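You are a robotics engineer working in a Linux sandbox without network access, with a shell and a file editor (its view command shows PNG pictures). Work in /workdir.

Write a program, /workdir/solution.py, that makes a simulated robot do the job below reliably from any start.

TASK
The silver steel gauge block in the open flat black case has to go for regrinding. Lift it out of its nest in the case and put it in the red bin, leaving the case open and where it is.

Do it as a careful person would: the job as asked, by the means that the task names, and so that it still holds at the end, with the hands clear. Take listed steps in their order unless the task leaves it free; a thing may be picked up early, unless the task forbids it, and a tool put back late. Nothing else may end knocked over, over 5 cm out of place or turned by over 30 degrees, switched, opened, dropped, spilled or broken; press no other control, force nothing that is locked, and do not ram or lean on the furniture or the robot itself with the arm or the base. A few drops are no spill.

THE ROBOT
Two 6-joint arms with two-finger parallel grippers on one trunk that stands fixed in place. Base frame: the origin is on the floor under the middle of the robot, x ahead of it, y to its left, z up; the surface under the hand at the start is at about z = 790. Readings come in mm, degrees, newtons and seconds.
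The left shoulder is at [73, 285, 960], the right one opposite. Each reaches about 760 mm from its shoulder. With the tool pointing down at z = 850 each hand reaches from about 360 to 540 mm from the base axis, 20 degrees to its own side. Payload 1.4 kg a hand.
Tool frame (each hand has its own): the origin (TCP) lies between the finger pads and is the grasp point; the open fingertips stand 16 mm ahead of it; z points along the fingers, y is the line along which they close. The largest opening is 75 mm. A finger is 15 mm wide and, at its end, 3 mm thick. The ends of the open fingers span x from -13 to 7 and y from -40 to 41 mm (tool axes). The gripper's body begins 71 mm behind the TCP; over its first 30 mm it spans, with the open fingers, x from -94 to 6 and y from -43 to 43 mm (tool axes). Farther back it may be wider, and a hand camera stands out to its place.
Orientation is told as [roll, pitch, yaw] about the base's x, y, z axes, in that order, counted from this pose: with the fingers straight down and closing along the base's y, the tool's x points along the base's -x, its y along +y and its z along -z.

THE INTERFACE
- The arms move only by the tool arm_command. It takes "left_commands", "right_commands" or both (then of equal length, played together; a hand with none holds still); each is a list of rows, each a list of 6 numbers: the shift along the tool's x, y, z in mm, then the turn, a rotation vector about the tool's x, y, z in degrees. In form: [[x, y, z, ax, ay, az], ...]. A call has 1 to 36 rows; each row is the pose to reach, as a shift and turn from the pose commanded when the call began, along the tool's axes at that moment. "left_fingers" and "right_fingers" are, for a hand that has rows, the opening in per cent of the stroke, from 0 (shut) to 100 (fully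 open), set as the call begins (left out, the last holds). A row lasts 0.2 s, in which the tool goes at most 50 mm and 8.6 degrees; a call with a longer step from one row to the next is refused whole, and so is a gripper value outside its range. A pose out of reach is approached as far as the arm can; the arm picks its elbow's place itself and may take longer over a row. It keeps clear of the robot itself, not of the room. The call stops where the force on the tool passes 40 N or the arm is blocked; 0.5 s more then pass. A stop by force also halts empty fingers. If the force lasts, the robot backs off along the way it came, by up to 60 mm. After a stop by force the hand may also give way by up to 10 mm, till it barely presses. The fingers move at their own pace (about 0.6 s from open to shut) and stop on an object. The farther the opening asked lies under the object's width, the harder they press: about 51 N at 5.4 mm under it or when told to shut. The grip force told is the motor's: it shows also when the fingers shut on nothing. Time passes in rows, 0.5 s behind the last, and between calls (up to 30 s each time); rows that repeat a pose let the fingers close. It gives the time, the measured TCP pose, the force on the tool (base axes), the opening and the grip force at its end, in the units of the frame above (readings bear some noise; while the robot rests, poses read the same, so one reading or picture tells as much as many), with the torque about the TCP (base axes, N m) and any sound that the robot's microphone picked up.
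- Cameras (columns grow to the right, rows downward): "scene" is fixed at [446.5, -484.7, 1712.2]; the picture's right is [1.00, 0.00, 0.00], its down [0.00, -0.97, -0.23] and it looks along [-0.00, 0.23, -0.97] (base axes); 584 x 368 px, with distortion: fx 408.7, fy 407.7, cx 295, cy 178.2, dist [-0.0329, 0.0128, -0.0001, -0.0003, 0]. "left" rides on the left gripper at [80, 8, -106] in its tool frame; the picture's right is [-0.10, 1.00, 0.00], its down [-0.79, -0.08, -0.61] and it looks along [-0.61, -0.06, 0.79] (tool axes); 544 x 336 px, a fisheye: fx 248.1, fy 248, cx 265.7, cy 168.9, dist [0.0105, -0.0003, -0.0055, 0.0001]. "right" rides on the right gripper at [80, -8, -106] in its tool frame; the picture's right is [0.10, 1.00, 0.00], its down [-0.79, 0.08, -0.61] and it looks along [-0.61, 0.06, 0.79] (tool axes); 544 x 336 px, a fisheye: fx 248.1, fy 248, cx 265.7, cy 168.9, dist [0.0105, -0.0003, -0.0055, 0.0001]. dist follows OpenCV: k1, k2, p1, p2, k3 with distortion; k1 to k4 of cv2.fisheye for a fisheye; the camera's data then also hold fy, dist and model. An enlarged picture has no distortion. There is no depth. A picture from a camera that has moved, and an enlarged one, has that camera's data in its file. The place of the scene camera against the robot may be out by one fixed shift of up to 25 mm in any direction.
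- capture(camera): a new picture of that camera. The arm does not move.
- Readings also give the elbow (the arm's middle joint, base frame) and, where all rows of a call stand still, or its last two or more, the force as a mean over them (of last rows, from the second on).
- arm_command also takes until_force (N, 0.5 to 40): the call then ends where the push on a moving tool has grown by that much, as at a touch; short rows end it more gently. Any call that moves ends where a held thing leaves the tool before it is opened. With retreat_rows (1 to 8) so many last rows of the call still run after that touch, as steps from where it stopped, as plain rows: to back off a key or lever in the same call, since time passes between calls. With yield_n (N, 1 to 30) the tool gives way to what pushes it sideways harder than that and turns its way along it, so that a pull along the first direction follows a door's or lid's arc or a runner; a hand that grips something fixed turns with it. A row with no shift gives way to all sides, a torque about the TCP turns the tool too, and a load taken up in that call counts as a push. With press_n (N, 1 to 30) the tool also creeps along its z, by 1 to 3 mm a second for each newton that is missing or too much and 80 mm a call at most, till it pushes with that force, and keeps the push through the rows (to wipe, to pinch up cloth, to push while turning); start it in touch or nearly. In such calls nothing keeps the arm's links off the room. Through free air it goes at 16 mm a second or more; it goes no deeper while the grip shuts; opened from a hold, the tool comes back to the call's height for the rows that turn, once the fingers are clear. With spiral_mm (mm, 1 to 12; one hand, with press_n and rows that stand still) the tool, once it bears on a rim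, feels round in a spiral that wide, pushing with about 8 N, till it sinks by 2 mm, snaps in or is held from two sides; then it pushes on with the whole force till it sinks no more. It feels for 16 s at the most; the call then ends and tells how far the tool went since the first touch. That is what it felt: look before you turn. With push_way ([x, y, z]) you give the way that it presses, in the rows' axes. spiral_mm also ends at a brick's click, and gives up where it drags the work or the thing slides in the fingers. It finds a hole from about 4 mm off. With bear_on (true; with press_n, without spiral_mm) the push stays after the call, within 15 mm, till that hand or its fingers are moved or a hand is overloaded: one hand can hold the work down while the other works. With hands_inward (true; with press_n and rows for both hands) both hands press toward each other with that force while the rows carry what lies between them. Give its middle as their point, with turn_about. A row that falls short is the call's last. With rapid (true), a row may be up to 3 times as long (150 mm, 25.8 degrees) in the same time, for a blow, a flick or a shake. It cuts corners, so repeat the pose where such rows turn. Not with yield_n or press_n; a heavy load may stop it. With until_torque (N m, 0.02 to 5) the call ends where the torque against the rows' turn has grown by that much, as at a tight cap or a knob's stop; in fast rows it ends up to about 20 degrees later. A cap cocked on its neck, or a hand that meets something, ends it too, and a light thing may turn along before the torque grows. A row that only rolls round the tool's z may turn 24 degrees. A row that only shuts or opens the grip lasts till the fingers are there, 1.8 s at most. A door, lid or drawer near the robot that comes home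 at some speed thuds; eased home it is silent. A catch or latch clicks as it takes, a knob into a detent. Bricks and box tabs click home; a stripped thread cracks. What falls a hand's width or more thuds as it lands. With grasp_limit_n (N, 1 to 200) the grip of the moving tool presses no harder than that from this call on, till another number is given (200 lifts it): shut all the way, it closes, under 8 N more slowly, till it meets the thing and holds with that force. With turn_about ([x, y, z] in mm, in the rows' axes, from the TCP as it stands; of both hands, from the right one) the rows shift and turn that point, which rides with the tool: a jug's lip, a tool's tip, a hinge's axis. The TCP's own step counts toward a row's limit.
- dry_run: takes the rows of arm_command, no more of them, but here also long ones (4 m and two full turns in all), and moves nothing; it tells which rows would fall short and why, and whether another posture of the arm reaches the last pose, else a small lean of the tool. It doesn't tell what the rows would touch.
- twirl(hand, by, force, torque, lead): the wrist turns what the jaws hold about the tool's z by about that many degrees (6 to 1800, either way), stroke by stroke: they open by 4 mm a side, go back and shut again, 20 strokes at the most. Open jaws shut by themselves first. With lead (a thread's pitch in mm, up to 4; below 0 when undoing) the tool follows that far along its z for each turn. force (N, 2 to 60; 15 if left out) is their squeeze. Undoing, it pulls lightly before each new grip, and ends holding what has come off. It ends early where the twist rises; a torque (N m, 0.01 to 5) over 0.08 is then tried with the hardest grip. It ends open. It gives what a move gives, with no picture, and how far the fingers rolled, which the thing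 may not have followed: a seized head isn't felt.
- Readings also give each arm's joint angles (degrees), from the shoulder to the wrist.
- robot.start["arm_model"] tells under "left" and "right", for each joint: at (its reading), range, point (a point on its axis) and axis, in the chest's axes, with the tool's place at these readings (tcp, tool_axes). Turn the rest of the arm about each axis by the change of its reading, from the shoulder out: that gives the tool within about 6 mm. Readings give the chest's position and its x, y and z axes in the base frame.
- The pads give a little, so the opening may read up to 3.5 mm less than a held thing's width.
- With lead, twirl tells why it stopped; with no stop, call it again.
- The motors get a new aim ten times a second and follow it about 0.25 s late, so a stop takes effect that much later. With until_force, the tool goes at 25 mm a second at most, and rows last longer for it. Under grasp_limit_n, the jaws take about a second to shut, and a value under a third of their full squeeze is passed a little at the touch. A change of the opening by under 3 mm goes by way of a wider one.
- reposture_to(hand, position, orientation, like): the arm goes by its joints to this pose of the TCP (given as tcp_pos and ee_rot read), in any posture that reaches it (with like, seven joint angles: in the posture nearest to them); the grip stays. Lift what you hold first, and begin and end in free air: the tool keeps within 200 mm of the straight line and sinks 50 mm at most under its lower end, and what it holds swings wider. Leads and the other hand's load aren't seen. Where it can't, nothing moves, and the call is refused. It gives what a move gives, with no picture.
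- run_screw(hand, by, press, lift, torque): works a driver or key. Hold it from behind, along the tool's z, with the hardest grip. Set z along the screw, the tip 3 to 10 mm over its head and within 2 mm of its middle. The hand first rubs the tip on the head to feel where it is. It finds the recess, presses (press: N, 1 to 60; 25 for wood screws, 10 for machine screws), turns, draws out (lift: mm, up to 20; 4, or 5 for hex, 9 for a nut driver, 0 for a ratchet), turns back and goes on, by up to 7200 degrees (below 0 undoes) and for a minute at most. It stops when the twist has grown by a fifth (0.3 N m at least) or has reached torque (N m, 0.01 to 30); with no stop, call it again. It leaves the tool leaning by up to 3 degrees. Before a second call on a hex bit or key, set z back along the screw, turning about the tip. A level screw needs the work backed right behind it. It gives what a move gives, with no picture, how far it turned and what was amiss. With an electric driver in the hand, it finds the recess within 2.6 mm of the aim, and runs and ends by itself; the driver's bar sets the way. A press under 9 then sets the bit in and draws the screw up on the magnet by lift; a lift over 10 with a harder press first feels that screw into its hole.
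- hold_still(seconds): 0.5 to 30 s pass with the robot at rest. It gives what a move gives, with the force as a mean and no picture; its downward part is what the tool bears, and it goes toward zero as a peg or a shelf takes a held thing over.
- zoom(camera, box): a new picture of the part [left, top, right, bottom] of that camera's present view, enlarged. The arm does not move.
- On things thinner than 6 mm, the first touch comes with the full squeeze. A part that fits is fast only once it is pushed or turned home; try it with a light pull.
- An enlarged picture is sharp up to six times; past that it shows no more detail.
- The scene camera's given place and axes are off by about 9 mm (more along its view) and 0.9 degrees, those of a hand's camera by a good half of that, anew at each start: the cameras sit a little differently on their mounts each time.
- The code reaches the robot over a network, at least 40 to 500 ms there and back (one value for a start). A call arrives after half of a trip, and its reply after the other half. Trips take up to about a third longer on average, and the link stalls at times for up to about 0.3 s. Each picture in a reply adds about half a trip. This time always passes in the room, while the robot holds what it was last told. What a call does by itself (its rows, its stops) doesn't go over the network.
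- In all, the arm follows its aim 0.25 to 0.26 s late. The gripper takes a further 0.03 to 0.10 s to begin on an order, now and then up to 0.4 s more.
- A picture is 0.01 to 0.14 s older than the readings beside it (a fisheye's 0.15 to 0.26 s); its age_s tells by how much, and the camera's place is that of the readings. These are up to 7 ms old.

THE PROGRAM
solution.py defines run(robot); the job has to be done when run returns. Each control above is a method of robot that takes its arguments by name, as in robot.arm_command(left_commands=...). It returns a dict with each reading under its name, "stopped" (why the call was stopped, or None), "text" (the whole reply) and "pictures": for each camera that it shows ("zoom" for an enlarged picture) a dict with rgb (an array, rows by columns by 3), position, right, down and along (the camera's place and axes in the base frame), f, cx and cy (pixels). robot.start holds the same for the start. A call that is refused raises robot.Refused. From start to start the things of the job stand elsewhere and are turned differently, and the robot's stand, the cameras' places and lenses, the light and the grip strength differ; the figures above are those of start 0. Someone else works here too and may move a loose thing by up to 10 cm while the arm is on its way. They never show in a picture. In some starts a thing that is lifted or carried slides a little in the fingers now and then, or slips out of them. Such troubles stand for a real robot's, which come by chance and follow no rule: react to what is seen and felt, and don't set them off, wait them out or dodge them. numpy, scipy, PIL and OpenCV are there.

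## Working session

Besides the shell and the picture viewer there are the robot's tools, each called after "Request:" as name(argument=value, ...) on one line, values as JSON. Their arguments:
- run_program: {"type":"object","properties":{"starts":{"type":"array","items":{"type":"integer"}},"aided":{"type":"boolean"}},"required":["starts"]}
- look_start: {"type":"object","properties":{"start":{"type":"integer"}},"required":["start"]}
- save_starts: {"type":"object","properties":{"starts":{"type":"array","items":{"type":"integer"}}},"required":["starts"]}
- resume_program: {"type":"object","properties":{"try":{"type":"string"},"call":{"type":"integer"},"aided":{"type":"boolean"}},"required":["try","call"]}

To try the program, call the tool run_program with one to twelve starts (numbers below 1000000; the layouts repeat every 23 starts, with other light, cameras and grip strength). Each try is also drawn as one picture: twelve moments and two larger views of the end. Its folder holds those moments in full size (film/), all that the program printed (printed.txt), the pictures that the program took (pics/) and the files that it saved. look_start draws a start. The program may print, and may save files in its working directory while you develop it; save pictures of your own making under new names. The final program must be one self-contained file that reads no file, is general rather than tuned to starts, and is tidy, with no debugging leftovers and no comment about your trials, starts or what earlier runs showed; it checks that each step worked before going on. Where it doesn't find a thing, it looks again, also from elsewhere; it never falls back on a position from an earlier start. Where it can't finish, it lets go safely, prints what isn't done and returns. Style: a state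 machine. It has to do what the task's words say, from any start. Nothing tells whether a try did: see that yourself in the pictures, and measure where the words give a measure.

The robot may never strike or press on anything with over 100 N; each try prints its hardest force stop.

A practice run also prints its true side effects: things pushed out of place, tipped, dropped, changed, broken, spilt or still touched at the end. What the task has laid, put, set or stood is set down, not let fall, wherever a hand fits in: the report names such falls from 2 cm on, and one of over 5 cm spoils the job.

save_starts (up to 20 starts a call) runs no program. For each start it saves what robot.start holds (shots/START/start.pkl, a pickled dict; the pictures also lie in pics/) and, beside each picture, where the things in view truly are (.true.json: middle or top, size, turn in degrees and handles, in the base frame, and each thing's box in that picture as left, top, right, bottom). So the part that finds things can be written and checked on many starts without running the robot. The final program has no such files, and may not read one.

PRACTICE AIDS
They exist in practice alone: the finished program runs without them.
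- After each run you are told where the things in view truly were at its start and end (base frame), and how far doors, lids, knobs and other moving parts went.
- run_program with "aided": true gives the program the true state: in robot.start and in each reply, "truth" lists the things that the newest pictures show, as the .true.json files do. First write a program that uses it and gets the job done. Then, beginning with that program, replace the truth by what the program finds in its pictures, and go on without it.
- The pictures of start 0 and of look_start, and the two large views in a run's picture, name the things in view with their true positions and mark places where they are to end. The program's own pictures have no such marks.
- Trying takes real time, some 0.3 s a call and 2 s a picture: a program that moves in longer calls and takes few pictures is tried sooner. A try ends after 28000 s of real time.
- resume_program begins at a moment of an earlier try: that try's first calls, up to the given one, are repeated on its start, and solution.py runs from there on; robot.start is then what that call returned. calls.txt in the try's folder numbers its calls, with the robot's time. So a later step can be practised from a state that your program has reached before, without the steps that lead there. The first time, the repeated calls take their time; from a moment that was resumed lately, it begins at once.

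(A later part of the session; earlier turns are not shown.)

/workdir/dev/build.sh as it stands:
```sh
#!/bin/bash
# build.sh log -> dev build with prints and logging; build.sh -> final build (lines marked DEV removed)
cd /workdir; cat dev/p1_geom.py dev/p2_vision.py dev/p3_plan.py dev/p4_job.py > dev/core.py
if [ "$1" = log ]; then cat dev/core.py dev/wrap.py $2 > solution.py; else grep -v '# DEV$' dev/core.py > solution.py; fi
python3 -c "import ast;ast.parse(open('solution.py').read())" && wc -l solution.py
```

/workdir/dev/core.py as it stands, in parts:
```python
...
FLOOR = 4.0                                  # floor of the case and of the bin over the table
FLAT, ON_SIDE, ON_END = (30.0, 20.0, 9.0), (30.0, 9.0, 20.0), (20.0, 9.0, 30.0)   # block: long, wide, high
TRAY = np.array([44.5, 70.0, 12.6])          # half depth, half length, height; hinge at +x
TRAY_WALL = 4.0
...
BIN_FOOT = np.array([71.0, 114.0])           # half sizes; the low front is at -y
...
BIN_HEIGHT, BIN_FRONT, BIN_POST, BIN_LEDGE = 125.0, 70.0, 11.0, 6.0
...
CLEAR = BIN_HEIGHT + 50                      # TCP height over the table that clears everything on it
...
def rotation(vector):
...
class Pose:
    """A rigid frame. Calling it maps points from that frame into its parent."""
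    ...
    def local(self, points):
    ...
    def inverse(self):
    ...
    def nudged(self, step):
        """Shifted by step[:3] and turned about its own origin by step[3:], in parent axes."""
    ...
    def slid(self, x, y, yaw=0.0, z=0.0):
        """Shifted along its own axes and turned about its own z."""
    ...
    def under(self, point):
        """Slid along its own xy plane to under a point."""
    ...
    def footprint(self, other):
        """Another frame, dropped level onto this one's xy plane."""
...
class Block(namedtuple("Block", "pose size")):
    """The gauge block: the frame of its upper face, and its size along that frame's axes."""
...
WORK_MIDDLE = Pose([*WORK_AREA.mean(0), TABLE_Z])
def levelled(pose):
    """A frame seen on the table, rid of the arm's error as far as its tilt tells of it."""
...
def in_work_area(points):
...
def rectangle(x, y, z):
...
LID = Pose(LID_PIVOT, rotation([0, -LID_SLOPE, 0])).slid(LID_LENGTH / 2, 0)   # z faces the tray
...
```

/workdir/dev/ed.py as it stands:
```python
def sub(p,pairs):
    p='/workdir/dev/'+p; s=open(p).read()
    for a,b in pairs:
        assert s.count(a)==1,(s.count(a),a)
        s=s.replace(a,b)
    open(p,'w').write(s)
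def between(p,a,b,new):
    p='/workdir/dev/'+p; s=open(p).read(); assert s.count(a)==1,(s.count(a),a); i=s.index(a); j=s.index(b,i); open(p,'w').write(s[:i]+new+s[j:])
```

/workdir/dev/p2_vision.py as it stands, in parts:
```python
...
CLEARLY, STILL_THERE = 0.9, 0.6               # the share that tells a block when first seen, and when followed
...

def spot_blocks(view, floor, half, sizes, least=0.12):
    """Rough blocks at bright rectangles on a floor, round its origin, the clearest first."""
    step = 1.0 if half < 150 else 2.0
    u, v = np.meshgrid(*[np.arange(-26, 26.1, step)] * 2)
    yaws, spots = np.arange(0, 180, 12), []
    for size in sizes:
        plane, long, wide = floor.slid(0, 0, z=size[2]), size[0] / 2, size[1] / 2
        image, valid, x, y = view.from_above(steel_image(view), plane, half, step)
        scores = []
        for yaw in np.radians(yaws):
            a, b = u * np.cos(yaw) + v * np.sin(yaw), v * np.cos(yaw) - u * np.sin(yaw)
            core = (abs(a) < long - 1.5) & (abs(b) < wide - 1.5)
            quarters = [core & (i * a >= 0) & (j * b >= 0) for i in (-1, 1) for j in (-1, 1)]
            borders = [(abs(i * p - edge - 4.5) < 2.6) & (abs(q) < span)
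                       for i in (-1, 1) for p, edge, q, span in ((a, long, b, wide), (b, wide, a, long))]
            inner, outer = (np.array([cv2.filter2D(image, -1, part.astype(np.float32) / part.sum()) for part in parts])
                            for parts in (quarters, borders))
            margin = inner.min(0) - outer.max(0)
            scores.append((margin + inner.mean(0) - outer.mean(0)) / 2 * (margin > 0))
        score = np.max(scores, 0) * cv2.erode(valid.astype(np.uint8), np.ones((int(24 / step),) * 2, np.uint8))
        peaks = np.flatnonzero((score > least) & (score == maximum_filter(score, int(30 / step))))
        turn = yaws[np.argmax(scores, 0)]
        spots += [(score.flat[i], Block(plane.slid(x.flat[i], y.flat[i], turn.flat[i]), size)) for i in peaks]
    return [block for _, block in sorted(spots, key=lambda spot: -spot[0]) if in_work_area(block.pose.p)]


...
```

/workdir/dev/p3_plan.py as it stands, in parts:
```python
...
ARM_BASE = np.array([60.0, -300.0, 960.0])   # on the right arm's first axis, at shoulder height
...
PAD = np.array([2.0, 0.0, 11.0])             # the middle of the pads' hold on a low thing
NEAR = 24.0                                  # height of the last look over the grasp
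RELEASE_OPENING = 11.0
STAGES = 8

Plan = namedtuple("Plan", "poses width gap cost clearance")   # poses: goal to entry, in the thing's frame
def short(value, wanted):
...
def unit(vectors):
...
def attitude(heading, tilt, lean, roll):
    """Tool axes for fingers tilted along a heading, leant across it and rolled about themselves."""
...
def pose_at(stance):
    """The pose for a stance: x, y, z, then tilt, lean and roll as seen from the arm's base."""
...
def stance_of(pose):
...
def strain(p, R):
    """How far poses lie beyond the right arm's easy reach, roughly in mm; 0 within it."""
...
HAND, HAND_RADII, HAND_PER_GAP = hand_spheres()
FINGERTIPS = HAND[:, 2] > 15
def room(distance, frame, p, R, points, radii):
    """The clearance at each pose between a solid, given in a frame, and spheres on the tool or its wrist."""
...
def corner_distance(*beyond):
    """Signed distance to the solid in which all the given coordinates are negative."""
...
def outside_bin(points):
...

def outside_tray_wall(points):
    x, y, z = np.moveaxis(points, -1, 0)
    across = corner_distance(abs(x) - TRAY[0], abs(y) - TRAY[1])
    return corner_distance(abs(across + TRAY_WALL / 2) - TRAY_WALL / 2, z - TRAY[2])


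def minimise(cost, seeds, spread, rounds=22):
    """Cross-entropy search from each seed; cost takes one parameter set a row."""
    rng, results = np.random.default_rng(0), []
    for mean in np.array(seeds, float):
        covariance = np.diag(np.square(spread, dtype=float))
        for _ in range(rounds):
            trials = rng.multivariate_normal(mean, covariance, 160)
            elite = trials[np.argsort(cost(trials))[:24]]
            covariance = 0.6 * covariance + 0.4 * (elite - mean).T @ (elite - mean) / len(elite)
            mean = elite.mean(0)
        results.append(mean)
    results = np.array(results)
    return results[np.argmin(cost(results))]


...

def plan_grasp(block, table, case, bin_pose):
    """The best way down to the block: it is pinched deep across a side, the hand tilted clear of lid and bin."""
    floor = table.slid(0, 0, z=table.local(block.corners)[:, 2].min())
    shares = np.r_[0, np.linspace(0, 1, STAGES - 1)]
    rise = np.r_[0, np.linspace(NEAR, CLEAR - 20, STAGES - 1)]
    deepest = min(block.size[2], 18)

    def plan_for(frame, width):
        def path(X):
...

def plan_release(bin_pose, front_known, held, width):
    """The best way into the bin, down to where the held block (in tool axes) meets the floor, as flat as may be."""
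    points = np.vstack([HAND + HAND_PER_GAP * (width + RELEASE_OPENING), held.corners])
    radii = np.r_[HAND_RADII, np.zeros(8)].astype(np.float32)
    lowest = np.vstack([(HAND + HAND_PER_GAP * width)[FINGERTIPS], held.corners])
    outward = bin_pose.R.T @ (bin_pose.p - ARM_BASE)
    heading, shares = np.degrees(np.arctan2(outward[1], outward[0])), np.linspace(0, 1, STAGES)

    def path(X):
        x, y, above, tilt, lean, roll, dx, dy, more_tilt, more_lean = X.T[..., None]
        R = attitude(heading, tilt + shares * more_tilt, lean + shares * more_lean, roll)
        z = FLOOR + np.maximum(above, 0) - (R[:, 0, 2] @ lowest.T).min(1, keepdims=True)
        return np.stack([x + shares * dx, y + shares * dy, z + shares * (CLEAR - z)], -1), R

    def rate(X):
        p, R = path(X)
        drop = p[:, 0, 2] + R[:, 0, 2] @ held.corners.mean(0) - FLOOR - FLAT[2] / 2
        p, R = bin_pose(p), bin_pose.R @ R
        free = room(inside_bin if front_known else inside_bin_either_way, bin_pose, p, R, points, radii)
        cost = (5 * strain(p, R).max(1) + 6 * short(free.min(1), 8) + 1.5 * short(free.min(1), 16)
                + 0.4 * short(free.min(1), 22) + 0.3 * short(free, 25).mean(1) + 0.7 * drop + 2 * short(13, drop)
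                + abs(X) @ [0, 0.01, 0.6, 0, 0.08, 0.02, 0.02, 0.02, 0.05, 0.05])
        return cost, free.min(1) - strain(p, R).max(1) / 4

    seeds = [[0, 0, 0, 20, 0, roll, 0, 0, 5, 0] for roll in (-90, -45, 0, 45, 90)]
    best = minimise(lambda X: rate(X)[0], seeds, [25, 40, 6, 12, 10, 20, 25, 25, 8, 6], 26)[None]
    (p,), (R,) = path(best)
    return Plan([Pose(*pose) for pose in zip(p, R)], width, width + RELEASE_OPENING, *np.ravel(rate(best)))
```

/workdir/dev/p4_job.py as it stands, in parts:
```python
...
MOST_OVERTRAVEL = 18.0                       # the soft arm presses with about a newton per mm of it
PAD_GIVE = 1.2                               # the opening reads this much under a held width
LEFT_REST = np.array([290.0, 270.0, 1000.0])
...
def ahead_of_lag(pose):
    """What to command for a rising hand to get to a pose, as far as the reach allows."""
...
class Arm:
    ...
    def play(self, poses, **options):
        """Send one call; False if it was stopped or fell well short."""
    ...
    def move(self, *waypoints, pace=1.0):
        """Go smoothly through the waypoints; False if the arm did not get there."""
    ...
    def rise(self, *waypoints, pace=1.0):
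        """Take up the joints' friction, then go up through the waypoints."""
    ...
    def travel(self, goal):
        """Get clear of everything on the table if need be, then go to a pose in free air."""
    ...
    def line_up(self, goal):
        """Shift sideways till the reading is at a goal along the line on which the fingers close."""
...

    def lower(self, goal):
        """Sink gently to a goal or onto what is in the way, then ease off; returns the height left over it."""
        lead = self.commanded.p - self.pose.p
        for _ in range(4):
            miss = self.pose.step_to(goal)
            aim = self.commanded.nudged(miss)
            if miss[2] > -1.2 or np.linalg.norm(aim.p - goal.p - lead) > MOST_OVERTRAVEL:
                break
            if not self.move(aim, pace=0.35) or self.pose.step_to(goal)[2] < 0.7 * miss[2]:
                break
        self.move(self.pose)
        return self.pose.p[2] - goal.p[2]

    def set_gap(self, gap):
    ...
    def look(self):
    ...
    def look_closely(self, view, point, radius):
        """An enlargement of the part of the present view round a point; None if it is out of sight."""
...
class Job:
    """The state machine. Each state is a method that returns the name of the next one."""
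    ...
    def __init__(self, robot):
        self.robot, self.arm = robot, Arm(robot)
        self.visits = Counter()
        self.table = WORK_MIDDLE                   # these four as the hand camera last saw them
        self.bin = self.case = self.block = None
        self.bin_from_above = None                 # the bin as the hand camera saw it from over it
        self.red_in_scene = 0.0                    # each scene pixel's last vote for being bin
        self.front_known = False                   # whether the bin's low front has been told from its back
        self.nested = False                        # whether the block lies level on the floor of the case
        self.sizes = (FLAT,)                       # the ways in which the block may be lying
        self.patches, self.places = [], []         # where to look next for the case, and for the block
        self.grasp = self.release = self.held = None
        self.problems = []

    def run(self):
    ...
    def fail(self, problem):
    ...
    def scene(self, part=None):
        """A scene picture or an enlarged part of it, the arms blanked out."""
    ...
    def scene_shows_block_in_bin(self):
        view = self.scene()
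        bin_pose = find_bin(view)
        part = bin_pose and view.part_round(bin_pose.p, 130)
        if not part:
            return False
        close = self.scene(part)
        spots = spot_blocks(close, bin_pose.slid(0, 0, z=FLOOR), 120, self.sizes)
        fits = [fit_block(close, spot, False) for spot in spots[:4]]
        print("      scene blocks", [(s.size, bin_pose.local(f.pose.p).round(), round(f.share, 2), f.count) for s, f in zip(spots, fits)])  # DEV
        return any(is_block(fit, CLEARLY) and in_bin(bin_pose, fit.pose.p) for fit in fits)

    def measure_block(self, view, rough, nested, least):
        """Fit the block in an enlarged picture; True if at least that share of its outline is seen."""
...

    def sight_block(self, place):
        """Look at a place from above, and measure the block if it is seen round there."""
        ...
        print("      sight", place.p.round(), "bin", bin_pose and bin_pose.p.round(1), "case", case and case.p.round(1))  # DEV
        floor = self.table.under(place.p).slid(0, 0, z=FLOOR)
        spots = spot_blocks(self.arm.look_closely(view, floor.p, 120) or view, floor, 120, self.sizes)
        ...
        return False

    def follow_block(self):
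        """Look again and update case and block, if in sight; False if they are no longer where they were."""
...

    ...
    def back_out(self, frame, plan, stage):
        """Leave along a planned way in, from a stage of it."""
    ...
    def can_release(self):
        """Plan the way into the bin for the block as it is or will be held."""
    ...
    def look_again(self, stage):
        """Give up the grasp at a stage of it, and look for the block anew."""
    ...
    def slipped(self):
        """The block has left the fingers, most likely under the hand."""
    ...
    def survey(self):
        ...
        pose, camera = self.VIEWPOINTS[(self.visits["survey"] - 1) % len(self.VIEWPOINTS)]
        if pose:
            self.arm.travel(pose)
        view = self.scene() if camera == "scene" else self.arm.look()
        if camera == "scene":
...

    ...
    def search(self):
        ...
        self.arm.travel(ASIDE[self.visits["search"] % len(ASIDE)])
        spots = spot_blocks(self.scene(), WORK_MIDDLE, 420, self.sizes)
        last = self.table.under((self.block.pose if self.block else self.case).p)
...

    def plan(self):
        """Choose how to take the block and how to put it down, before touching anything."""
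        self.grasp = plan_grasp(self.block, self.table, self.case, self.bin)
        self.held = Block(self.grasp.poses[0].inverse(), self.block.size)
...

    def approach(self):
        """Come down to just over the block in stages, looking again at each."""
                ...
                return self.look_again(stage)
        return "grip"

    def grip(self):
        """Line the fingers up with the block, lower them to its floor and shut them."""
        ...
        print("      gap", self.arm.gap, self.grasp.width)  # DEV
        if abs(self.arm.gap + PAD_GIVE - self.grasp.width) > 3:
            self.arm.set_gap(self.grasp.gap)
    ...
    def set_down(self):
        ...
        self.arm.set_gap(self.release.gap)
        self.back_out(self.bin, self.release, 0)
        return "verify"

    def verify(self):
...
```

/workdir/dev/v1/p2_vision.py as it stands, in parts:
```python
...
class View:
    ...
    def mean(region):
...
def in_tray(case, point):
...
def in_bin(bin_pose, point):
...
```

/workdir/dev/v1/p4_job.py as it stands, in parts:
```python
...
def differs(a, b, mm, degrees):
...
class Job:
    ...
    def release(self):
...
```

View /tmp/a.png

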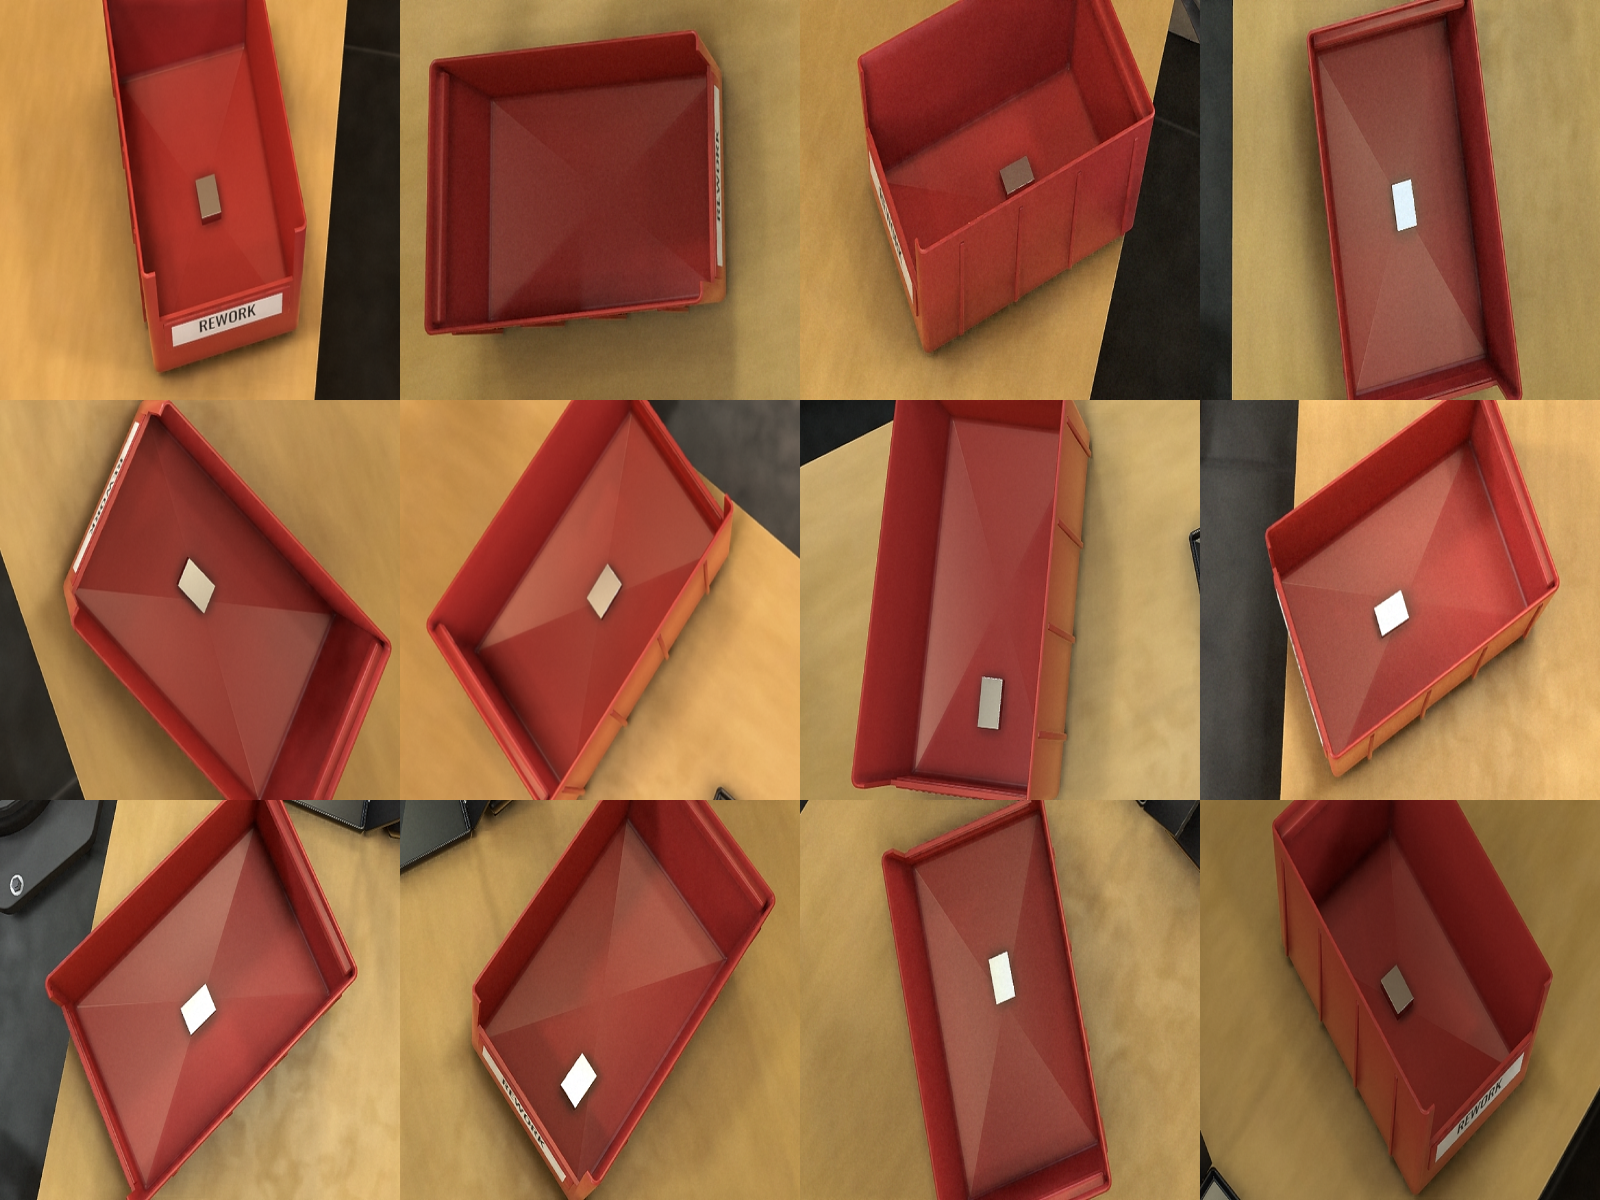

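```bash
cd /workdir/dev && python3 - <<'EOF'
from ed import *
# ---- vision: label filter
sub('p2_vision.py',[('''def spot_blocks(view, floor, half, sizes, least=0.12):
    """Rough blocks at bright rectangles on a floor, round its origin, the clearest first."""''',
'''def on_label(view, bin_pose, point):
    """Whether the line of sight to a point meets the near end of the bin, which may bear its white label."""
    eye, target = bin_pose.local([view.pose.p, point])
    ahead = abs(eye[1]) - BIN_FOOT[1]
    met = eye + (target - eye) * ahead / max(np.sign(eye[1]) * (eye[1] - target[1]), 1e-6)
    return ahead > 0 and abs(met[0]) < BIN_FOOT[0] and 12 < met[2] < BIN_FRONT


def spot_blocks(view, floor, half, sizes, bin_pose):
    """Rough blocks at bright rectangles on a floor, round its origin, the clearest first."""'''),
('(score > least)','(score > 0.12)'),
('''    return [block for _, block in sorted(spots, key=lambda spot: -spot[0]) if in_work_area(block.pose.p)]''',
'''    return [block for _, block in sorted(spots, key=lambda spot: -spot[0])
            if in_work_area(block.pose.p) and not on_label(view, bin_pose, block.pose.p)]''')])
# ---- planner
between('p3_plan.py','def outside_tray_wall(points):','def minimise(','''def inside_tray(points):
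    x, y, z = np.moveaxis(points, -1, 0)
    return corner_distance(np.minimum(TRAY[0] - abs(x), TRAY[1] - abs(y)) - TRAY_WALL, z - TRAY[2])


def outside_tray(points):
    x, y, z = np.moveaxis(points, -1, 0)
    return corner_distance(abs(x) - TRAY[0], abs(y) - TRAY[1], z - TRAY[2])


''')
between('p3_plan.py','def plan_grasp(block','def plan_release(','''class Site:
    """The block among the things that a hand coming down to it has to avoid."""

    SHARES = np.r_[0, np.linspace(0, 1, STAGES - 1)]
    RISE = np.r_[0, np.linspace(NEAR, CLEAR - 20, STAGES - 1)]

    def __init__(self, block, table, case, bin_pose):
        self.block, self.case, self.bin = block, case, bin_pose
        self.floor = table.slid(0, 0, z=table.local(block.corners)[:, 2].min())
        self.tray = inside_tray if in_tray(case, block.pose.p) else outside_tray

    def way_down(self, frame, R, goal, back, aside):
        """TCP places and axes from a goal in a frame on the block upward, drifting back and aside."""
        p = goal + np.stack([back, aside, 0 * back], -1) * self.SHARES[:, None]
        return frame(p) + np.outer(self.RISE, self.floor.R[:, 2]), frame.R @ R

    def rate(self, p, R, points, slack):
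        """Cost and clearance of ways down, for a hand of these points that has this slack round the block."""
        body = HAND[:, 2] < -20
        tall = np.minimum.reduce([room(outside_bin, self.bin, p, R, points, HAND_RADII),
                                  room(outside_lid, self.case @ LID, p, R, points, HAND_RADII),
                                  room(above_floor, self.floor, p, R, points[..., body, :], HAND_RADII[body])]).min(1)
        low = np.minimum(slack, room(self.tray, self.case, p, R, points, HAND_RADII).min(1))
        sunk = -room(above_floor, self.floor, p[:, :1], R[:, :1], points, HAND_RADII)[:, 0]
        reach = strain(p, R).max(1)
        cost = 5 * reach + short(tall, 22) + 6 * short(tall, 8) + 2 * short(low, 9) + 6 * short(low, 2) + 8 * short(1, sunk)
        return cost, np.minimum(tall, low) - reach / 4

    def poses(self, p, R):
        return [self.block.pose.inverse() @ Pose(*pose) for pose in zip(p[0], R[0])]

    def plan_pinch(self, frame, width):
        """The best way to pinch the block deep across a frame's y, the hand tilted clear of lid and bin."""
        deepest = min(self.block.size[2], 18)

        def path(X):
            tilt, lean, along, slack, shallower, back, aside, more_tilt = X.T[..., None]
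            R = attitude(0, tilt + self.SHARES * more_tilt, lean, 0)
            points = HAND + HAND_PER_GAP * (width + 2 * slack[..., None])
            tips = (points[:, FINGERTIPS] * R[:, :1, 2]).sum(-1).min(1, keepdims=True)
            goal = np.stack([along - R[:, :1, 0] @ PAD, -R[:, :1, 1] @ PAD, np.maximum(shallower, 0) - deepest - tips], -1)
            return *self.way_down(frame, R, goal, back, aside), points[:, None]

        def rate(X):
            cost, clearance = self.rate(*path(X), X[:, 3])
            return (cost + 20 * short(deepest - X[:, 4], 6) + short(9, X[:, 3]) + 0.3 * abs(width - FLAT[1])
                    + abs(X) @ [0.2, 2, 0.8, 0, 40 / deepest, 0.02, 0.02, 0.1]), clearance

        best = minimise(lambda X: rate(X)[0], [[25, 0, 0, 6, 0, -40, 0, 0]], [14, 3, 3, 2, 2, 35, 35, 6], 26)[None]
        return Plan(self.poses(*path(best)[:2]), width, width + 2 * best[0, 3], *np.ravel(rate(best)))

    def plan_grasp(self):
        """The best pinch from any side of the block that faces the arm."""
        pose, size = self.block
        sides = [(pose.slid(0, 0, yaw), size[0 if yaw % 180 else 1]) for yaw in (0, 90, 180, 270)]
        outward = unit((pose.p - ARM_BASE) * [1, 1, 0])
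        return min((self.plan_pinch(frame, width) for frame, width in sides if frame.R[:, 0] @ outward > -0.4),
                   key=lambda plan: plan.cost)

    def plan_press(self):
        """The best way to set the shut fingertips on the middle of the block's top."""
        frame = Pose(self.block.pose.p, self.floor.R)
        outward = frame.R.T @ (frame.p - ARM_BASE)

        def path(X):
            tilt, lean, roll, back, aside, more_tilt = X.T[..., None]
            R = attitude(np.degrees(np.arctan2(outward[1], outward[0])), tilt + self.SHARES * more_tilt, lean, roll)
            tips = HAND[FINGERTIPS] @ np.swapaxes(R[:, 0], -1, -2)
            return self.way_down(frame, R, -tips[np.arange(len(X)), tips[..., 2].argmin(1), None], back, aside)

        def rate(X):
            cost, clearance = self.rate(*path(X), HAND[None, None], 9)
            return cost + abs(X) @ [0.3, 0.3, 0.05, 0.02, 0.02, 0.1], clearance

        seeds = [[20, 0, roll, -40, 0, 0] for roll in (-50, 0, 50)]
        best = minimise(lambda X: rate(X)[0], seeds, [14, 12, 20, 35, 35, 6])[None]
        return Plan(self.poses(*path(best)), 0.0, 0.0, *np.ravel(rate(best)))

    def way_into_the_open(self):
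        """The shift along the floor that takes the block farthest from the tray's wall and the bin."""
        foot = self.floor.footprint(self.block.pose)(rectangle(*np.divide(self.block.size[:2], 2), 0))
        shifts = np.array([self.floor.slid(0, 0, yaw).R[:, 0] * DRAG for yaw in range(0, 360, 15)])
        corners = foot + shifts[:, None]
        free = np.minimum(self.tray(self.case.local(corners)), outside_bin(self.bin.local(corners)) - 40)
        return shifts[np.argmax(free.min(1) + 0.2 * free.mean(1))]


''')
sub('p3_plan.py',[('RELEASE_OPENING = 11.0\n','RELEASE_OPENING = 11.0\nDRAG = 26.0                                  # how far a block is drawn away from a wall at a time\n')])
# ---- job
sub('p4_job.py',[('''    def lower(self, goal):
        """Sink gently to a goal or onto what is in the way, then ease off; returns the height left over it."""
''','''    def sink(self, goal):
        """Go down gently to a goal or onto what is in the way."""
'''),
('''                break
        self.move(self.pose)
''','''                break

    def lower(self, goal):
        """Sink to a goal, then ease off; returns the height left over it."""
        self.sink(goal)
        self.move(self.pose)
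'''),
('spot_blocks(close, bin_pose.slid(0, 0, z=FLOOR), 120, self.sizes)','spot_blocks(close, bin_pose.slid(0, 0, z=FLOOR), 120, self.sizes, bin_pose)'),
('spot_blocks(self.scene(), WORK_MIDDLE, 420, self.sizes)','spot_blocks(self.scene(), WORK_MIDDLE, 420, self.sizes, levelled(self.bin))'),
('''        if pose:
            self.arm.travel(pose)
        view = self.scene() if''','''        if pose and (camera == "hand" or not self.arm.holding):
            self.arm.travel(pose)
        view = self.scene() if'''),
('''        self.grasp = self.release = self.held = None
''','''        self.grasp = self.release = self.held = None
        self.drag_by = None                        # set while the block is to be drawn free, not grasped
'''),
('''        return "grip"

''','''        return "grip" if self.drag_by is None else "drag"

    def drag(self):
        """Draw the block into the open with the fingertips on its top."""
        self.arm.line_up(self.block.pose @ self.grasp.poses[1])
        self.arm.sink((self.block.pose @ self.grasp.poses[0]).nudged(np.r_[0, 0, -DRAG_PRESS, 0, 0, 0]))
        self.arm.look()  # DEV
        step = np.r_[self.drag_by, 0, 0, 0]
        self.arm.move(self.arm.commanded.nudged(step), pace=0.2)
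        self.arm.look()  # DEV
        self.block = Block(self.block.pose.nudged(step), self.block.size)
        return self.look_again(0)

'''),
('PAD_GIVE = 1.2 ','DRAG_PRESS = 6.0                             # how far under the top of a block the fingertips aim to drag it\nPAD_GIVE = 1.2 '),
('self.grasp.width) > 3:','self.grasp.width) > 1.5:'),
('''        self.back_out(self.bin, self.release, 0)
        return "verify"
''','''        self.arm.rise(*[self.bin @ pose for pose in self.release.poses[1:4]])
        self.sizes = (FLAT, ON_SIDE, ON_END)
        seen = self.find_block(self.arm.look(), self.block.pose.p) and in_bin(self.bin, self.block.pose.p)
        self.back_out(self.bin, self.release, 3)
        return "check_case" if seen else "verify"
''')])
between('p4_job.py','''        floor = self.table.under(place.p).slid(0, 0, z=FLOOR)''','''    def follow_block(''','''        if not self.find_block(view, place.p):
            return False
        level = self.case.footprint(self.block.pose).slid(0, 0, z=FLOOR + self.block.size[2])
        if case and in_tray(case, level.p) and not level.differs(self.block.pose, 8, 7):
            self.block, self.nested = Block(level, self.block.size), True
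        return True

''')
sub('p4_job.py',[('''    def sight_block(self, place):''','''    def find_block(self, view, point):
        """Spot and measure the block round a point in a hand view, trying the tray first."""
        floor = self.table.under(point).slid(0, 0, z=FLOOR)
        spots = spot_blocks(self.arm.look_closely(view, floor.p, 120) or view, floor, 120, self.sizes, self.bin)
        return any(self.measure_block(view, rough, False, CLEARLY)
                   for rough in sorted(spots[:4], key=lambda spot: not in_tray(self.case, spot.pose.p)))

    def sight_block(self, place):''')])
between('p4_job.py','''        self.grasp = plan_grasp(''','''    def approach(self):''','''        site = Site(self.block, self.table, self.case, self.bin)
        self.grasp, self.drag_by = site.plan_grasp(), None
        print("      grasp", round(self.grasp.cost), round(self.grasp.clearance, 1), round(self.grasp.gap), stance_of(self.block.pose @ self.grasp.poses[0]).round())  # DEV
        if self.grasp.clearance < 1.5 + self.visits["grip"]:
            press = site.plan_press()
            print("      press", round(press.cost), round(press.clearance, 1), stance_of(self.block.pose @ press.poses[0]).round(), site.way_into_the_open().round())  # DEV
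            if press.clearance > 0:
                self.grasp, self.drag_by = press, site.way_into_the_open()
                return "approach"
        if self.grasp.clearance < 0:
            return self.fail("the hand cannot get at the block where it lies")
        self.held = Block(self.grasp.poses[0].inverse(), self.block.size)
        return "approach" if self.can_release() else self.fail("the hand cannot reach the floor of the bin")

''')
EOF
cd .. && dev/build.sh log && cat > dev/t24.py <<'EOF'
# planner over many block places
import sys; sys.path.insert(0,'dev')
from lib import *
rng=np.random.default_rng(int(sys.argv[1])); binp=Pose([558,-457,790],rotation([0,0,171]))
for cx,cy in ((550,-80),(600,-130),(650,-80)):
    case=Pose([cx,cy,790])
    for x,y,yaw,size in [(0,-38,0,FLAT),(-8,-52,-3,FLAT),(0,-56,0,FLAT),(25,-56,0,FLAT),(-25,-56,0,FLAT),(-25,56,0,FLAT),(0,-50,90,FLAT),(-30,-20,90,FLAT),(30,-20,90,FLAT),(0,-48,45,FLAT),(30,-61,0,ON_END),(0,-61,0,ON_SIDE),(0,-81,0,FLAT),(-60,0,0,FLAT),(-56,0,90,FLAT),(0,-120,45,FLAT)]:
        b=Block(case.slid(x,y,yaw,z=size[2]+(4 if abs(y)<66 and abs(x)<40 else 0)),size); s=Site(b,case,case,binp); t=time.time(); g=s.plan_grasp()
        msg=f'{cx} {(x,y,yaw,size[2])} grasp cost {g.cost:.0f} clr {g.clearance:.1f} w {g.width:.0f} gap {g.gap:.0f} {stance_of(b.pose@g.poses[0]).round()[3:]}'
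        if g.clearance<2.5:
            p=s.plan_press(); msg+=f' | press {p.cost:.0f} clr {p.clearance:.1f} {stance_of(b.pose@p.poses[0]).round()[3:]} {s.way_into_the_open().round()}'
        print(msg,f'{time.time()-t:.1f}s')
EOF
python3 dev/t24.py 0
```

```text
1391 solution.py
550 (0, -38, 0, 9.0) grasp cost 11 clr 6.6 w 20 gap 33 [ 30. -11.  18.] 1.6s
550 (-8, -52, -3, 9.0) grasp cost 15 clr 6.1 w 30 gap 42 [  9.  21. -66.] 1.6s
550 (0, -56, 0, 9.0) grasp cost 24 clr 7.2 w 30 gap 44 [ 10.  26. -69.] 1.6s
550 (25, -56, 0, 9.0) grasp cost 57 clr -1.3 w 20 gap 17 [ 37. -11.  14.] | press 17 clr 9.0 [ 12.  -0. -73.] [-18.  18.   0.] 2.9s
550 (-25, -56, 0, 9.0) grasp cost 43 clr -1.0 w 30 gap 28 [  0.   0. 109.] | press 5 clr 9.0 [  2.  -0. -69.] [18. 18.  0.] 2.8s
550 (-25, 56, 0, 9.0) grasp cost 46 clr -1.3 w 20 gap 17 [ 18. -10.  29.] | press 9 clr 9.0 [  5.  -2. 109.] [ 18. -18.   0.] 2.2s
550 (0, -50, 90, 9.0) grasp cost 12 clr 8.8 w 20 gap 38 [ 12.  30. -68.] 1.5s
550 (-30, -20, 90, 9.0) grasp cost 11 clr 9.0 w 30 gap 48 [18. -7. 22.] 1.5s
550 (30, -20, 90, 9.0) grasp cost 24 clr 9.1 w 30 gap 48 [ 36. -13.  17.] 1.5s
550 (0, -48, 45, 9.0) grasp cost 23 clr 2.6 w 20 gap 25 [ 38.  17. -20.] 1.0s
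550 (30, -61, 0, 30.0) grasp cost 32 clr 8.3 w 9 gap 26 [ 32. -10.  15.] 1.5s
550 (0, -61, 0, 20.0) grasp cost 24 clr 2.8 w 30 gap 36 [  6.  19. -71.] 1.5s
550 (0, -81, 0, 9.0) grasp cost 13 clr 9.0 w 30 gap 48 [  2.   7. 105.] 1.7s
550 (-60, 0, 0, 9.0) grasp cost 7 clr 9.0 w 20 gap 38 [12. -6. 27.] 1.2s
550 (-56, 0, 90, 9.0) grasp cost 13 clr 9.0 w 30 gap 48 [13. -6. 27.] 1.2s
550 (0, -120, 45, 9.0) grasp cost 5 clr 9.0 w 20 gap 38 [ 19.  12. -32.] 1.1s
600 (0, -38, 0, 9.0) grasp cost 11 clr 6.6 w 20 gap 33 [31. -7. 12.] 1.7s
600 (-8, -52, -3, 9.0) grasp cost 26 clr 6.2 w 30 gap 43 [  6.  -1. 106.] 1.6s
600 (0, -56, 0, 9.0) grasp cost 34 clr 8.7 w 30 gap 47 [ 14.  22. -74.] 1.5s
600 (25, -56, 0, 9.0) grasp cost 57 clr -1.3 w 20 gap 17 [38. -7.  9.] | press 19 clr 9.0 [ 18.  -0. -85.] [-18.  18.   0.] 2.8s
600 (-25, -56, 0, 9.0) grasp cost 45 clr -1.3 w 20 gap 17 [19. -4. 12.] | press 7 clr 9.0 [20. -0.  3.] [18. 18.  0.] 2.8s
600 (-25, 56, 0, 9.0) grasp cost 47 clr -1.3 w 20 gap 17 [ 23. -10.  22.] | press 10 clr 9.0 [24. -4.  8.] [ 18. -18.   0.] 2.4s
600 (0, -50, 90, 9.0) grasp cost 23 clr 8.9 w 20 gap 38 [ 13.  20. -74.] 1.5s
600 (-30, -20, 90, 9.0) grasp cost 12 clr 9.0 w 30 gap 48 [18. -5. 15.] 1.5s
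600 (30, -20, 90, 9.0) grasp cost 24 clr 9.1 w 30 gap 48 [37. -9. 12.] 1.5s
600 (0, -48, 45, 9.0) grasp cost 23 clr 2.4 w 20 gap 25 [ 36.  20. -26.] | press 9 clr 9.0 [ 10.  -0. 101.] [ 0. 26.  0.] 2.2s
600 (30, -61, 0, 30.0) grasp cost 33 clr 7.4 w 9 gap 25 [33. -6.  9.] 1.5s
600 (0, -61, 0, 20.0) grasp cost 38 clr 8.6 w 30 gap 47 [ 14.  22. -74.] 1.5s
600 (0, -81, 0, 9.0) grasp cost 25 clr 8.9 w 30 gap 48 [ 7.  1. 99.] 1.5s
600 (-60, 0, 0, 9.0) grasp cost 7 clr 9.0 w 20 gap 38 [14. -5. 19.] 1.5s
600 (-56, 0, 90, 9.0) grasp cost 14 clr 9.0 w 30 gap 48 [14. -5. 19.] 1.5s
600 (0, -120, 45, 9.0) grasp cost 10 clr 9.0 w 30 gap 48 [ 23. -25.  46.] 1.0s
650 (0, -38, 0, 9.0) grasp cost 13 clr 6.6 w 20 gap 33 [ 35. -10.  14.] 1.6s
650 (-8, -52, -3, 9.0) grasp cost 37 clr 0.5 w 20 gap 21 [ 32. -11.  16.] | press 11 clr 9.0 [33. -0.  1.] [ 7. 25.  0.] 2.9s
650 (0, -56, 0, 9.0) grasp cost 49 clr -1.3 w 20 gap 17 [35. -9. 13.] | press 12 clr 9.0 [35. -0.  1.] [ 0. 26.  0.] 2.8s
650 (25, -56, 0, 9.0) grasp cost 58 clr -1.3 w 20 gap 17 [ 38. -10.  12.] | press 22 clr 9.0 [ 34.  -0. -71.] [-18.  18.   0.] 2.8s
650 (-25, -56, 0, 9.0) grasp cost 48 clr -1.3 w 20 gap 17 [30. -8. 14.] | press 10 clr 9.0 [30. -0.  2.] [18. 18.  0.] 2.7s
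650 (-25, 56, 0, 9.0) grasp cost 50 clr -1.3 w 20 gap 17 [ 39. -17.  20.] | press 13 clr 9.0 [38. -0. -1.] [ 18. -18.   0.] 2.3s
650 (0, -50, 90, 9.0) grasp cost 43 clr 8.7 w 20 gap 37 [ 33.  35. -57.] 1.6s
650 (-30, -20, 90, 9.0) grasp cost 15 clr 9.0 w 30 gap 48 [ 31. -10.  17.] 1.5s
650 (30, -20, 90, 9.0) grasp cost 26 clr 9.0 w 30 gap 48 [ 40. -12.  14.] 1.5s
650 (0, -48, 45, 9.0) grasp cost 24 clr 3.1 w 20 gap 26 [ 38.  19. -22.] 1.0s
650 (30, -61, 0, 30.0) grasp cost 34 clr 7.4 w 9 gap 25 [38. -9. 12.] 1.5s
650 (0, -61, 0, 20.0) grasp cost 45 clr 2.3 w 9 gap 22 [34. -9. 12.] | press 12 clr 9.0 [35.  0. -0.] [ 0. 26.  0.] 2.8s
650 (0, -81, 0, 9.0) grasp cost 48 clr 9.0 w 30 gap 48 [ 21.   8. 106.] 1.4s
650 (-60, 0, 0, 9.0) grasp cost 8 clr 9.0 w 20 gap 38 [ 33. -13.  19.] 1.5s
650 (-56, 0, 90, 9.0) grasp cost 14 clr 9.0 w 30 gap 48 [ 33. -13.  19.] 1.5s
650 (0, -120, 45, 9.0) grasp cost 13 clr 9.0 w 20 gap 38 [ 30.  19. -30.] 0.9s
```

```bash
cd /workdir/dev && python3 - <<'EOF'
from ed import *
sub('p3_plan.py',[('''            return (cost + 20 * short(deepest - X[:, 4], 6) + short(9, X[:, 3]) + 0.3 * abs(width - FLAT[1])
                    + abs(X) @ [0.2, 2, 0.8, 0, 40 / deepest, 0.02, 0.02, 0.1]), clearance
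''','''            hold = deepest - np.maximum(X[:, 4], 0) - width * np.radians(abs(X[:, 1]))
            return (cost + 20 * short(hold, 6) + short(9, X[:, 3]) + 0.3 * abs(width - FLAT[1])
                    + abs(X) @ [0.2, 2, 0.8, 0, 40 / deepest, 0.02, 0.02, 0.1]), np.minimum(clearance, 3 * (hold - 4))
''')])
EOF
cat > inject.py <<'EOF'


# dev only: let the block go at some place to practise the recovery
_lift=Job.lift
def _inj(self):
    if self.visits['lift']>1: return _lift(self)
    rng=np.random.default_rng(int(abs(sum(self.robot.start['right_tcp_pos']))*10)+SALT); a=self.arm
    kind=KINDS[rng.integers(len(KINDS))]
    a.rise(self.block.pose@self.grasp.poses[1],pace=0.5)
    if kind=='lift':
        k=rng.integers(2,8); a.rise(*[self.block.pose@p for p in self.grasp.poses[2:k+1]]); note=k
    elif kind=='carry':
        self.back_out(self.block.pose,self.grasp,1); f=rng.uniform(0.05,0.6); note=round(f,2)
        a.move(pose_at((1-f)*stance_of(a.commanded)+f*stance_of(ahead_of_lag(self.bin@self.release.poses[-1]))))
    else:
        x,y=[(0,-52),(-20,-52),(15,-52),(0,-58),(-28,-30),(0,-66),(-20,50)][rng.integers(7)]; note=(x,y)
        d=self.case.R@(np.r_[x,y,0]-self.case.local(self.block.pose.p)*[1,1,0])
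        a.move(a.commanded.nudged(np.r_[d,0,0,0])); a.line_up((self.block.pose@self.grasp.poses[1]).nudged(np.r_[d,0,0,0]))
        a.lower((self.block.pose@self.grasp.poses[0]).nudged(np.r_[d+[0,0,12],0,0,0]))
    print('inject',kind,note)
    a.play([a.commanded]*4,right_fingers=100*(self.grasp.width+2)/75); a.holding=False
    return self.slipped()
Job.lift=_inj
SALT=0; KINDS=['wall']
EOF
cd .. && dev/build.sh log dev/inject.py && python3 dev/t24.py 0 | grep ^650 | cut -c1-150
```

```text
1416 solution.py
650 (0, -38, 0, 9.0) grasp cost 13 clr 6.6 w 20 gap 33 [ 36. -10.  14.] 1.6s
650 (-8, -52, -3, 9.0) grasp cost 37 clr 0.5 w 20 gap 21 [ 32. -11.  16.] | press 11 clr 9.0 [33. -0.  1.] [ 7. 25.  0.] 2.9s
650 (0, -56, 0, 9.0) grasp cost 49 clr -1.3 w 20 gap 17 [35. -9. 13.] | press 12 clr 9.0 [35. -0.  1.] [ 0. 26.  0.] 2.8s
650 (25, -56, 0, 9.0) grasp cost 59 clr -1.3 w 20 gap 17 [ 38. -10.  12.] | press 22 clr 9.0 [ 34.  -0. -71.] [-18.  18.   0.] 2.7s
650 (-25, -56, 0, 9.0) grasp cost 48 clr -1.3 w 20 gap 17 [30. -8. 14.] | press 10 clr 9.0 [30. -0.  2.] [18. 18.  0.] 2.7s
650 (-25, 56, 0, 9.0) grasp cost 50 clr -1.3 w 20 gap 17 [ 39. -17.  20.] | press 13 clr 9.0 [38. -0. -1.] [ 18. -18.   0.] 2.2s
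650 (0, -50, 90, 9.0) grasp cost 48 clr -0.8 w 30 gap 28 [35. -9. 13.] | press 12 clr 9.0 [35.  0. -0.] [ 0. 26.  0.] 2.8s
650 (-30, -20, 90, 9.0) grasp cost 15 clr 9.0 w 30 gap 48 [ 31. -10.  17.] 1.5s
650 (30, -20, 90, 9.0) grasp cost 26 clr 9.0 w 30 gap 48 [ 40. -12.  14.] 1.6s
650 (0, -48, 45, 9.0) grasp cost 24 clr 2.5 w 20 gap 25 [ 37.  18. -23.] | press 12 clr 9.0 [35.  0. -0.] [ 0. 26.  0.] 2.5s
650 (30, -61, 0, 30.0) grasp cost 34 clr 7.4 w 9 gap 25 [38. -9. 12.] 1.6s
650 (0, -61, 0, 20.0) grasp cost 45 clr 2.2 w 9 gap 18 [34. -9. 13.] | press 12 clr 9.0 [35.  0. -0.] [ 0. 26.  0.] 2.9s
650 (0, -81, 0, 9.0) grasp cost 53 clr -1.9 w 20 gap 16 [34. -7. 11.] | press 11 clr 9.0 [33.  0. -1.] [ -0. -26.   0.] 2.9s
650 (-60, 0, 0, 9.0) grasp cost 8 clr 9.0 w 20 gap 38 [ 33. -13.  19.] 1.7s
650 (-56, 0, 90, 9.0) grasp cost 14 clr 9.0 w 30 gap 48 [ 33. -13.  19.] 1.6s
650 (0, -120, 45, 9.0) grasp cost 13 clr 9.0 w 20 gap 38 [ 30.  18. -30.] 1.1s
```

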